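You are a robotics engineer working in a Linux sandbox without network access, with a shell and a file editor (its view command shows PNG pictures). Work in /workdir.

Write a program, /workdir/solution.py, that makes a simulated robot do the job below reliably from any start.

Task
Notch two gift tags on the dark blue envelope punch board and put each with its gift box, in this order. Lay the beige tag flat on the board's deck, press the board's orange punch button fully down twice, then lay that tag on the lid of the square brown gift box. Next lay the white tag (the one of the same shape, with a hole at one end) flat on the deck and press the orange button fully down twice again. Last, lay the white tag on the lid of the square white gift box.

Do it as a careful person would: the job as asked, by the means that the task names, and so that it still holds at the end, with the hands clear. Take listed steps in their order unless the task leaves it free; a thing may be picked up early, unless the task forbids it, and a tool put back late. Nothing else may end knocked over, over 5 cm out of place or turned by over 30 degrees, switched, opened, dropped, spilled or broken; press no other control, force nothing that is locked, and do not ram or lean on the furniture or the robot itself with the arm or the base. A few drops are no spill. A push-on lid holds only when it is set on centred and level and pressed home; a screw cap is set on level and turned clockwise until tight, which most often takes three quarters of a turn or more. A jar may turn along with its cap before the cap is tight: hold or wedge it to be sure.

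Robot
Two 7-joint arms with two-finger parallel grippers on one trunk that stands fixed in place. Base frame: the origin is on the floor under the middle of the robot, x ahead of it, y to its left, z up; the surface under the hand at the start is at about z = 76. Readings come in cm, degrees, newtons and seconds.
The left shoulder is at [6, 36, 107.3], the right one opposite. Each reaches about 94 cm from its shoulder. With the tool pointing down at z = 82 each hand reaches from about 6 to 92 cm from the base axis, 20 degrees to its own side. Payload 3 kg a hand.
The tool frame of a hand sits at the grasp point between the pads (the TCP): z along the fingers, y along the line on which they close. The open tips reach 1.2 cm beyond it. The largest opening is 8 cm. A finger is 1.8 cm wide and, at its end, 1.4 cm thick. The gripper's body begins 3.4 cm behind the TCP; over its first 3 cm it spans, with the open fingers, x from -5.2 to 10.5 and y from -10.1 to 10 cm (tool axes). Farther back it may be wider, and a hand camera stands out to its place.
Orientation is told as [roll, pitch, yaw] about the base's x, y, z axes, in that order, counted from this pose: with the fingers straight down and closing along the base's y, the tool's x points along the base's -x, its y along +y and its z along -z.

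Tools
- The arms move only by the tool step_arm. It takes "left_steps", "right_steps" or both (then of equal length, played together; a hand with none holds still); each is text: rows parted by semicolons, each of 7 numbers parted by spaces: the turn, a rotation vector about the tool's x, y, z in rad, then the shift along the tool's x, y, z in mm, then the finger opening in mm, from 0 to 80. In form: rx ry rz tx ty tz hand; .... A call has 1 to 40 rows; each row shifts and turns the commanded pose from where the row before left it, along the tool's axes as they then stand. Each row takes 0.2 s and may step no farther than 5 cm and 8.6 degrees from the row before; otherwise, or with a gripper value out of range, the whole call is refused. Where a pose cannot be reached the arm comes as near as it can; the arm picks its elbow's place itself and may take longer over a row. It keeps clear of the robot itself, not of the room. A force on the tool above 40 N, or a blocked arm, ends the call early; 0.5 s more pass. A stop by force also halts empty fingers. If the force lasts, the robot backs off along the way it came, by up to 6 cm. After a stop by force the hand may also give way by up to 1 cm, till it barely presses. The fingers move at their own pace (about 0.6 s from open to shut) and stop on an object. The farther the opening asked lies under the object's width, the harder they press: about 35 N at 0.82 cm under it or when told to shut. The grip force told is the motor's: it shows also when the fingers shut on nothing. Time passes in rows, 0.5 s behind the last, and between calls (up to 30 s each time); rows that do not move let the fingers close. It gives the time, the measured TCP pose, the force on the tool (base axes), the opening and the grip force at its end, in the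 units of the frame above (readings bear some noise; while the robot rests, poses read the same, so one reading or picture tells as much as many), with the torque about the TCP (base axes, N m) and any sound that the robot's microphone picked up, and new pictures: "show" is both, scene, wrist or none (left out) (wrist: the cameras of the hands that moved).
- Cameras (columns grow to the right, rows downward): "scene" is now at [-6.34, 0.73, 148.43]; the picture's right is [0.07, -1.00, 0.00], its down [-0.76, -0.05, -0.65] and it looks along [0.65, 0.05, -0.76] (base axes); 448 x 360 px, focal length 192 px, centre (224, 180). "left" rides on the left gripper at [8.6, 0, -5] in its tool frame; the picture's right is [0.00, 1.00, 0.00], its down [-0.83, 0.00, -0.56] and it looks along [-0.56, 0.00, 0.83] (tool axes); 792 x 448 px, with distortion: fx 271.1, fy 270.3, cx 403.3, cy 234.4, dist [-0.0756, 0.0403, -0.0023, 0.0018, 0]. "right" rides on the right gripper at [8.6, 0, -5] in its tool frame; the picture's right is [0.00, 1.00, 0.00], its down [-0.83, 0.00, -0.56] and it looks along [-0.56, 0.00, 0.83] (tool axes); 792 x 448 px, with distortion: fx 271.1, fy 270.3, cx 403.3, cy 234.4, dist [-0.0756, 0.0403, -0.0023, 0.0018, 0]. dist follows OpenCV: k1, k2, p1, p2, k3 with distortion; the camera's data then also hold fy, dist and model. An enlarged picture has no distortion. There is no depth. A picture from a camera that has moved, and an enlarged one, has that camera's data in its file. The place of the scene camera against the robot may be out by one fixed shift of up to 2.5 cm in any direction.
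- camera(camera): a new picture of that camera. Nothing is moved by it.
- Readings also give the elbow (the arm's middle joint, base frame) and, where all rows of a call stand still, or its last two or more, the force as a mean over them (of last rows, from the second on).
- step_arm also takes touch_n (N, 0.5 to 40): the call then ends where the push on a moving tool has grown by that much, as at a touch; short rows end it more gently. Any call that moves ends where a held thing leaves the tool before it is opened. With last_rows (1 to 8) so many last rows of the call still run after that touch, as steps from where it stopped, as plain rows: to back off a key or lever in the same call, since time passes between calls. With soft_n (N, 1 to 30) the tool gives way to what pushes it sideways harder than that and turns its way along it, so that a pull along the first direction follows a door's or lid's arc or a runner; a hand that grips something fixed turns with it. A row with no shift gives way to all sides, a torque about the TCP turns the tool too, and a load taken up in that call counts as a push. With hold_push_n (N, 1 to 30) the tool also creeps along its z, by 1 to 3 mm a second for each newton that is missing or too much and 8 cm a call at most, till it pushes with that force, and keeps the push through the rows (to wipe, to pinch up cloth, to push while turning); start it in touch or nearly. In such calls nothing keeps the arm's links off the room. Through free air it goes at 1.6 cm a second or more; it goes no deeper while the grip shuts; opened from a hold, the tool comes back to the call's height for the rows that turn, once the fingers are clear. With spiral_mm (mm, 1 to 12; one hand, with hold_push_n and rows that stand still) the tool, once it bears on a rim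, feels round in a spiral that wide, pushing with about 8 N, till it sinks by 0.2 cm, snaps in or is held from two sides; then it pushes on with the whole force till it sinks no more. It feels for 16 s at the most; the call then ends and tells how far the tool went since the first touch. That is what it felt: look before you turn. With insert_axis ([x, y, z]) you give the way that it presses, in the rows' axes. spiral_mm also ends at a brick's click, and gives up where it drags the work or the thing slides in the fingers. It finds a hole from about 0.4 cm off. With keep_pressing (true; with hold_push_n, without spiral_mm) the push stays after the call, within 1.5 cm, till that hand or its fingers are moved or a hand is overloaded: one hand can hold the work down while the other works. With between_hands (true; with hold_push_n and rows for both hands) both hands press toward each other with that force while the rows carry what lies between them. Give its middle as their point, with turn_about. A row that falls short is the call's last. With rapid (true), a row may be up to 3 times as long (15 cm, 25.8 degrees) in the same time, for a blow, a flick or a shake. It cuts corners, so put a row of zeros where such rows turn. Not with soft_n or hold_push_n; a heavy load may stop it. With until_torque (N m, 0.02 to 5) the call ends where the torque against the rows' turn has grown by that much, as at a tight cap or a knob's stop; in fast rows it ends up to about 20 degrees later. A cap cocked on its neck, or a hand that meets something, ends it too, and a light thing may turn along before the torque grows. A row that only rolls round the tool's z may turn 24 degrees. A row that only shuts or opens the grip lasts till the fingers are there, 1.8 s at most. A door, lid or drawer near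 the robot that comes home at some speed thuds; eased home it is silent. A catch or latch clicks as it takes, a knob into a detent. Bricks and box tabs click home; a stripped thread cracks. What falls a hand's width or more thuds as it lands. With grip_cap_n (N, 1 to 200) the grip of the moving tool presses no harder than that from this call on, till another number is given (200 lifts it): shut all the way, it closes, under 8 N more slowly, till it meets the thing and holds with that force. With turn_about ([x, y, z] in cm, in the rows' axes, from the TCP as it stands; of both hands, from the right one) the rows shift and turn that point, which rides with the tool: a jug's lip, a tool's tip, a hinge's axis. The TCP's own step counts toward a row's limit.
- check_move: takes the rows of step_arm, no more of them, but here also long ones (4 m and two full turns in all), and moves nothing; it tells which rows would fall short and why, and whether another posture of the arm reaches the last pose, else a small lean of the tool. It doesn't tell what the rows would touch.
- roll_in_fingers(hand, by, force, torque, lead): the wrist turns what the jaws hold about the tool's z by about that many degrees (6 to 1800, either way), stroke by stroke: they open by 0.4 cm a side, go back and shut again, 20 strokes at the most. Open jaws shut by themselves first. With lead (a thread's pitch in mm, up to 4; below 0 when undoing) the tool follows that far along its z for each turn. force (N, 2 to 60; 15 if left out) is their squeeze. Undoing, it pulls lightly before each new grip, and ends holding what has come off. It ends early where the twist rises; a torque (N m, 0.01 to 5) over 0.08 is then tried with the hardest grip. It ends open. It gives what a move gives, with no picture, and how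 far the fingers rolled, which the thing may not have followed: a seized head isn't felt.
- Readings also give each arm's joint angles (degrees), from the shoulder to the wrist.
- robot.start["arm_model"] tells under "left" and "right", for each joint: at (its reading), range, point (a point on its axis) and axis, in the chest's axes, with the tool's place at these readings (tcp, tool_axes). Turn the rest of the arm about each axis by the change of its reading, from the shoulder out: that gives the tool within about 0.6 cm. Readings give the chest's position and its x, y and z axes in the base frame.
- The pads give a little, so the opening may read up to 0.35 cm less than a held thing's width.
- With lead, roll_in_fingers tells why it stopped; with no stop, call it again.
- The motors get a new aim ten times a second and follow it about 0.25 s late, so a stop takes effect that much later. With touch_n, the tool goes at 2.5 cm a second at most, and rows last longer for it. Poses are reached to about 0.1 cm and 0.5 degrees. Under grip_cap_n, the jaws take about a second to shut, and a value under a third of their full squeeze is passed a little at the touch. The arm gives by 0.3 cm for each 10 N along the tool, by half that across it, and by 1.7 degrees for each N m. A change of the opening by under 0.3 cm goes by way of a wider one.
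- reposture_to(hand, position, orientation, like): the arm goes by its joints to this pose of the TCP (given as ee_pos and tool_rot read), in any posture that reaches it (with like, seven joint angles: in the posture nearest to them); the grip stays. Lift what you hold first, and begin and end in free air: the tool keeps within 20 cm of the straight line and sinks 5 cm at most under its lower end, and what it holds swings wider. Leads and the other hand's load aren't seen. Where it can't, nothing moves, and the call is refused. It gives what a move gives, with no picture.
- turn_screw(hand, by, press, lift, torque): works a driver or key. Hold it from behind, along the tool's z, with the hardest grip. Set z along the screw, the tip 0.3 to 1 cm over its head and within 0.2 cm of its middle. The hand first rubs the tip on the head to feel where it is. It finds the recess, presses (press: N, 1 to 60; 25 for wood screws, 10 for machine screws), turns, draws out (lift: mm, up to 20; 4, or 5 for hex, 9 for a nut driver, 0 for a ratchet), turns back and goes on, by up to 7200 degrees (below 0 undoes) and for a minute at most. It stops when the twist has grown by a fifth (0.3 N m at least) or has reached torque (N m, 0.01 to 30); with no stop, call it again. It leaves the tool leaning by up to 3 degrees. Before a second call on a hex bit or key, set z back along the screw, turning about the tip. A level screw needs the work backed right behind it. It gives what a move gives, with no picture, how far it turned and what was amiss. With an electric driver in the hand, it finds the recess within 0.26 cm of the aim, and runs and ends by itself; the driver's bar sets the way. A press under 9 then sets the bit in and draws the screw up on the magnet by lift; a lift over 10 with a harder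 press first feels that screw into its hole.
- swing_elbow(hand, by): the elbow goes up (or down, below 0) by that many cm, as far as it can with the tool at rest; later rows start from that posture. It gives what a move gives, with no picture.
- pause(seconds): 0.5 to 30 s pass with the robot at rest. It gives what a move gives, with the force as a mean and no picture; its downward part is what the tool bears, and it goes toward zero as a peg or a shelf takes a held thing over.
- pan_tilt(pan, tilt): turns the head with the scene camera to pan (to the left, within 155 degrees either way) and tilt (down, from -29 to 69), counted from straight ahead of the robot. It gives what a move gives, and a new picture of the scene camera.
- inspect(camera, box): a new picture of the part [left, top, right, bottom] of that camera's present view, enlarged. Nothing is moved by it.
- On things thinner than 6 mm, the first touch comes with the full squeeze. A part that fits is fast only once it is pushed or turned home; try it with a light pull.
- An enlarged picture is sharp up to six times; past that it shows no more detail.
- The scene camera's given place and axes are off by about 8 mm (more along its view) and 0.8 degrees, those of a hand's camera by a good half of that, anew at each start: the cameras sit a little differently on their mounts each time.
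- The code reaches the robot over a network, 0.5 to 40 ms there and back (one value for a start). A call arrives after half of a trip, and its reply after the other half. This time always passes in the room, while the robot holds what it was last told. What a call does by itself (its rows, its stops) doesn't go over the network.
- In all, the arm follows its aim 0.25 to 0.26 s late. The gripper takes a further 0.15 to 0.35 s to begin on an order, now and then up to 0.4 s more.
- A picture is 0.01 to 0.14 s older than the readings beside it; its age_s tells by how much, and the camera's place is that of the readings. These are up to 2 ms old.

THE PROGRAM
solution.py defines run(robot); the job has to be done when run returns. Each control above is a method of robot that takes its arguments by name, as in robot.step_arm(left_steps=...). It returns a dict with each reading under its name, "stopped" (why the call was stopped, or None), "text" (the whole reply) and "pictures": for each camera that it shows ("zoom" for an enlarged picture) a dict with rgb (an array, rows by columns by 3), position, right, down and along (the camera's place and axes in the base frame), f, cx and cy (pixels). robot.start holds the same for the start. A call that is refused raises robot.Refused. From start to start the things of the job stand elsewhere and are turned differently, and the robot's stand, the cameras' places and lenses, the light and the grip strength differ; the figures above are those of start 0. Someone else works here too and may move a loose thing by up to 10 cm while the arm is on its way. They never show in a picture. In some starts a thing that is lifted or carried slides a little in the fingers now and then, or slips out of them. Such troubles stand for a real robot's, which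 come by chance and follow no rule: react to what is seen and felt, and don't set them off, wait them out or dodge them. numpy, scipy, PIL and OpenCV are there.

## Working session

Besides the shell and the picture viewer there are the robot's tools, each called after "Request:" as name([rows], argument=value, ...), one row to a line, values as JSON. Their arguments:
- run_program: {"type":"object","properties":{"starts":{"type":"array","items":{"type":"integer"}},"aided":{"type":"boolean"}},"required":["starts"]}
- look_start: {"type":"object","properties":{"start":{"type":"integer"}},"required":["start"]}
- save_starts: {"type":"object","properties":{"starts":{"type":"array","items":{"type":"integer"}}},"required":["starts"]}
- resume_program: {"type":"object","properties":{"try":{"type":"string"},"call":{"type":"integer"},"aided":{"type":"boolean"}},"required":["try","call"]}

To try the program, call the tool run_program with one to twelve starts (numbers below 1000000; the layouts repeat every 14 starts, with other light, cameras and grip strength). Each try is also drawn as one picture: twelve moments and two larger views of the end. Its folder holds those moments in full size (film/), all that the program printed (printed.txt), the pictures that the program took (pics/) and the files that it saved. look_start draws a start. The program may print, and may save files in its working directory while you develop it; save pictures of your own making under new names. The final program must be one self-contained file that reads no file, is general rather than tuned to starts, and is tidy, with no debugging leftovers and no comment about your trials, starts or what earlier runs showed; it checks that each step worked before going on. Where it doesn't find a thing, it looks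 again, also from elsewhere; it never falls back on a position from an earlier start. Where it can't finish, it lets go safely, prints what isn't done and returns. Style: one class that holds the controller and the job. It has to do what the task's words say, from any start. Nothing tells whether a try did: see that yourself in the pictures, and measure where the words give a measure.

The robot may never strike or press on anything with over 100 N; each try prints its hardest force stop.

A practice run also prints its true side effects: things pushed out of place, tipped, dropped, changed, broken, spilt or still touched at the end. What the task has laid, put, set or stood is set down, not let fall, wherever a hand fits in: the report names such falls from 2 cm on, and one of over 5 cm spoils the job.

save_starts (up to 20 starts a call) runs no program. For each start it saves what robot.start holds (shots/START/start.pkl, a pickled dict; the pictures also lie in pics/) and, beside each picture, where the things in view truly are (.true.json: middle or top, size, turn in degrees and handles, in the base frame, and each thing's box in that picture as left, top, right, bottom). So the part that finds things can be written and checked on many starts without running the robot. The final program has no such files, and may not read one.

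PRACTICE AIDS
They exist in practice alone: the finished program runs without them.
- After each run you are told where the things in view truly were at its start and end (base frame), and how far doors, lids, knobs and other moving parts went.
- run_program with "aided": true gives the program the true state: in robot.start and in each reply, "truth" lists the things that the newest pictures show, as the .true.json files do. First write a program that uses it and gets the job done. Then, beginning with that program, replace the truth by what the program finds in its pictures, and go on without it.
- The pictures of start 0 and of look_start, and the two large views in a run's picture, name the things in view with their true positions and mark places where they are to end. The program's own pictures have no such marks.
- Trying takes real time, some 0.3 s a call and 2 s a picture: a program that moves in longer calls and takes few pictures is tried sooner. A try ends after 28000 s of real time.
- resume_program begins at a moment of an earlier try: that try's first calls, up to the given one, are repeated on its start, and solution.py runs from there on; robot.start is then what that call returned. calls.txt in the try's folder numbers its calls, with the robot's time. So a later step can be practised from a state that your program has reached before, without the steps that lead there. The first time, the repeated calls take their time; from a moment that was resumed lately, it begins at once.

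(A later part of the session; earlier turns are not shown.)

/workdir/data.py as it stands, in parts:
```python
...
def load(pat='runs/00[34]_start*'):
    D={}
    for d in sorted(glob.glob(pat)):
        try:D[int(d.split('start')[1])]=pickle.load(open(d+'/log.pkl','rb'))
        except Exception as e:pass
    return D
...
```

View /workdir/v/a.png

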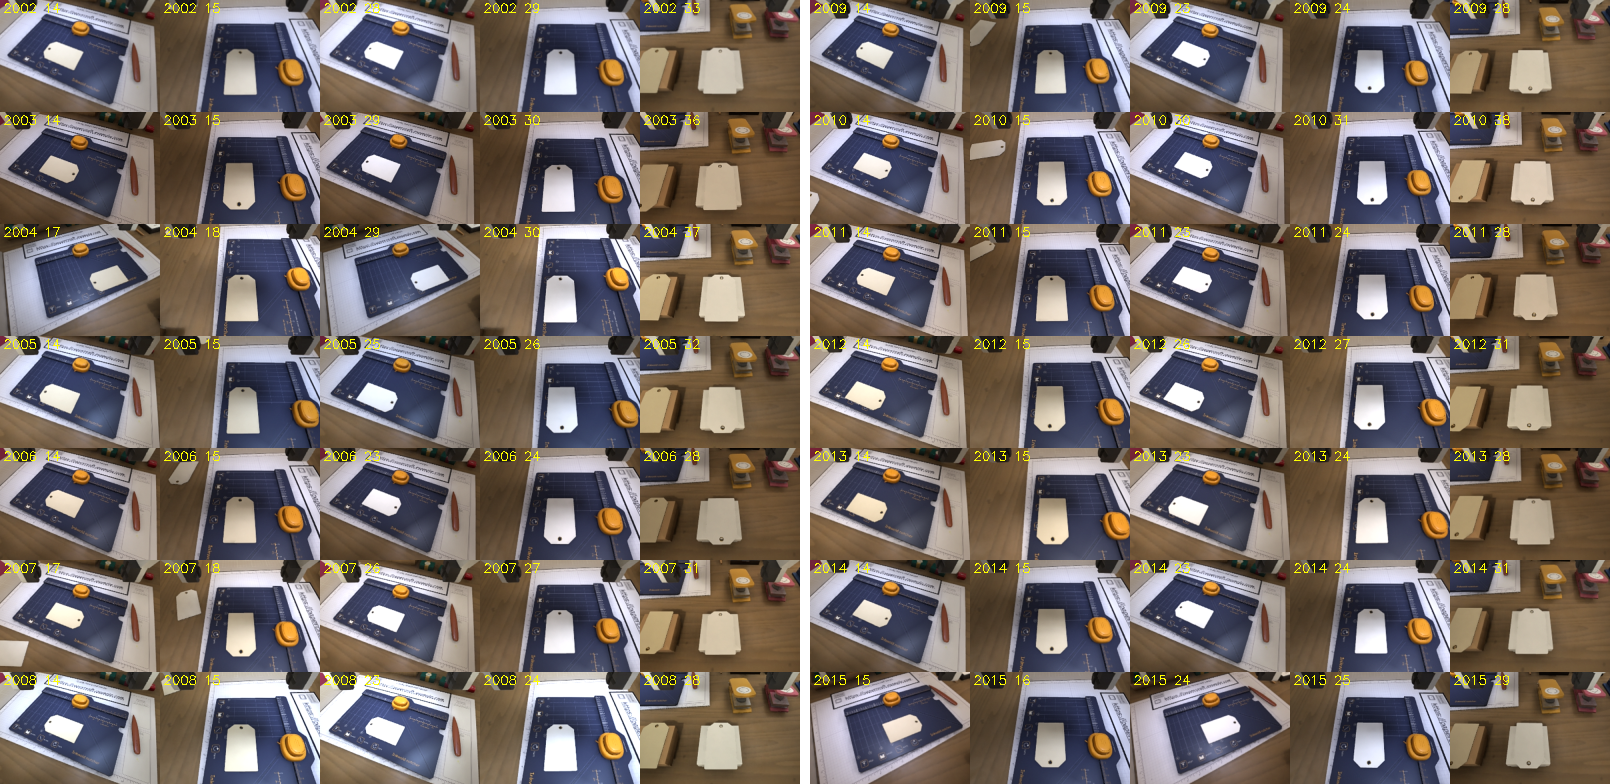

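```bash
cd /workdir && cat > t34.py <<'E'
import glob,json,os,cv2,numpy as np
ev={'021_start2002':(21,23),'021_start2003':(17,23,32),'021_start2004':(12,20,32),'021_start2005':(21,28),'021_start2007':(12,),'022_start2010':(21,33),'022_start2012':(21,),'022_start2014':(26,)}
rows=[]
for run,ks in ev.items():
    fs=sorted(f for f in glob.glob(f'runs/{run}/pics/*.png') if not os.path.basename(f).startswith('000'))
    calls=[l.split() for l in open(f'runs/{run}/calls.txt')];T=np.array([float(c[1]) for c in calls])
    cams=[i for i,c in enumerate(calls) if c[3]=='camera']
    for k in ks:
        print(run[-4:],k,np.diff(T[cams[k]:cams[k+1]]).round(1).tolist())
        ims=[]
        for q in (k,k+1,k+2):
            p=json.load(open(fs[q][:-3]+'json'))['position']
            im=cv2.imread(fs[q])[::-1,::-1];im=np.clip(im[20:420,146:646]*1.3,0,255).astype(np.uint8);im=cv2.resize(im,(175,140),interpolation=cv2.INTER_AREA)
            cv2.putText(im,f"{run[-4:]} {q} {p[0]:.0f},{p[1]:.0f}",(3,12),0,0.42,(0,255,255),1);ims.append(im)
        rows.append(np.hstack(ims+[np.full((140,8,3),255,np.uint8)]))
cv2.imwrite('v/a.png',np.hstack([np.vstack(rows[i:i+5]) for i in (0,5,10)]))
E
python t34.py
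```

```text
2002 21 [0.9, 6.2, 1.7, 2.2, 3.6, 1.6, 1.4]
2002 23 [0.9, 5.5, 1.5, 1.3, 1.8, 1.2]
2003 17 [0.9, 5.3, 1.7, 2.3, 2.9, 1.5, 1.5]
2003 23 [0.9, 7.0, 1.6, 2.3, 2.4, 1.5, 1.5]
2003 32 [0.9, 5.3, 1.7, 2.3, 2.8, 1.5, 1.4]
2004 12 [1.7, 1.2]
2004 20 [0.8, 5.4, 1.8, 2.1, 3.1, 1.5, 0.9]
2004 32 [0.9, 5.6, 1.6, 2.1, 3.5, 1.5, 1.4]
2005 21 [0.8, 6.8, 1.6, 2.5, 3.5, 3.4, 2.8, 1.8, 4.3, 3.4]
2005 28 [0.9, 5.7, 1.4, 2.4, 4.6, 1.6, 1.2]
2007 12 [0.9, 6.8, 1.5, 1.3, 1.9, 1.2]
2010 21 [0.9, 6.6, 1.6, 2.2, 3.5, 1.6, 1.4]
2010 33 [0.9, 5.7, 1.6, 2.4, 2.1, 1.5, 1.4]
2012 21 [0.9, 6.3, 1.4, 1.3, 1.9, 1.2]
2014 26 [0.9, 5.6, 1.7, 2.3, 3.3, 1.6, 1.4]
```

View /workdir/v/a.png

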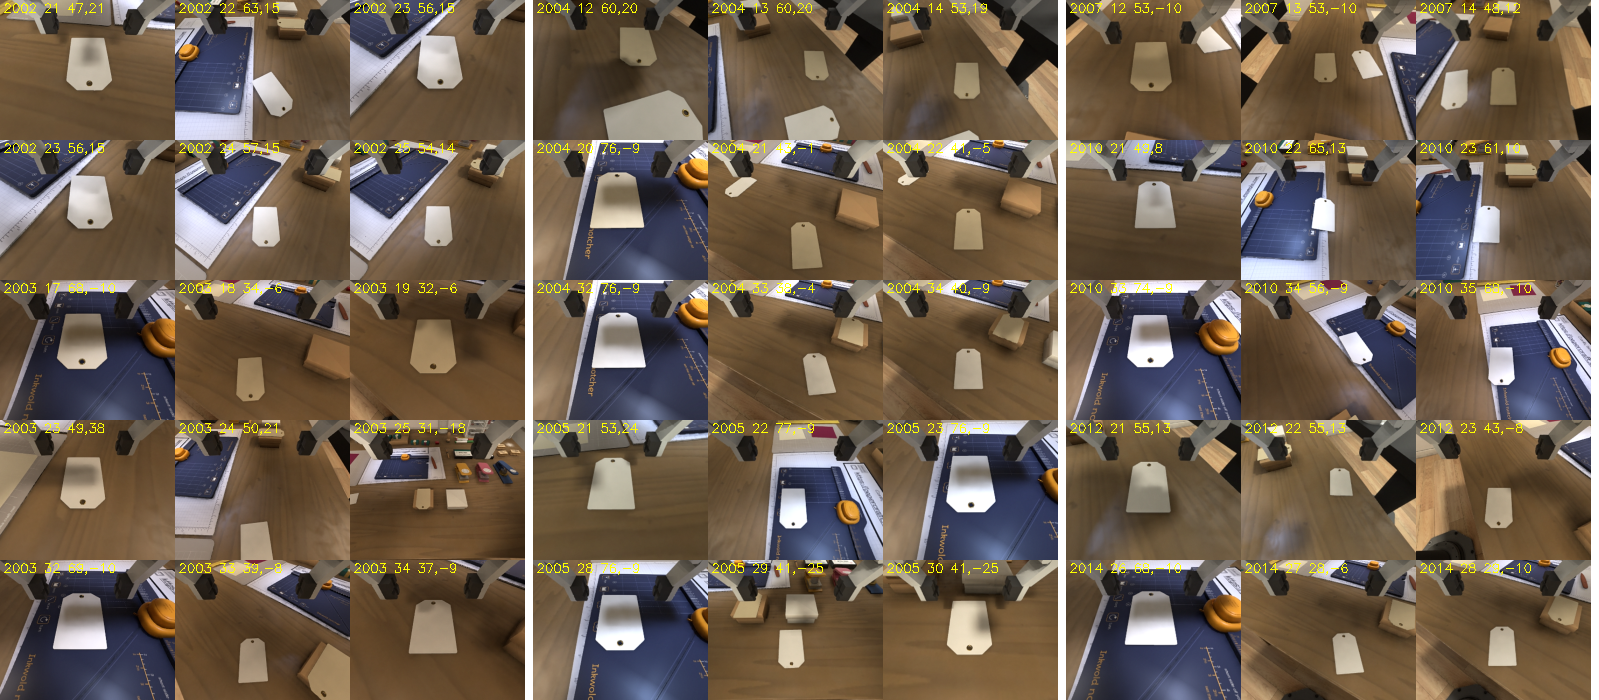

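```bash
cd /workdir && cmp solution.py runs/022_start2015/solution.py && cmp solution.py runs/021_start2002/solution.py && echo same; grep -nE "open\(|truth|pickle|imwrite|print\(" solution.py; grep -c "^class " solution.py
```

```text
same
1093:            print("Both tags are notched and lie on their boxes.")
1095:            print(f"Stopped: {reason}. Not done: {'; '.join(step[0] for step in steps)}.")
1
```

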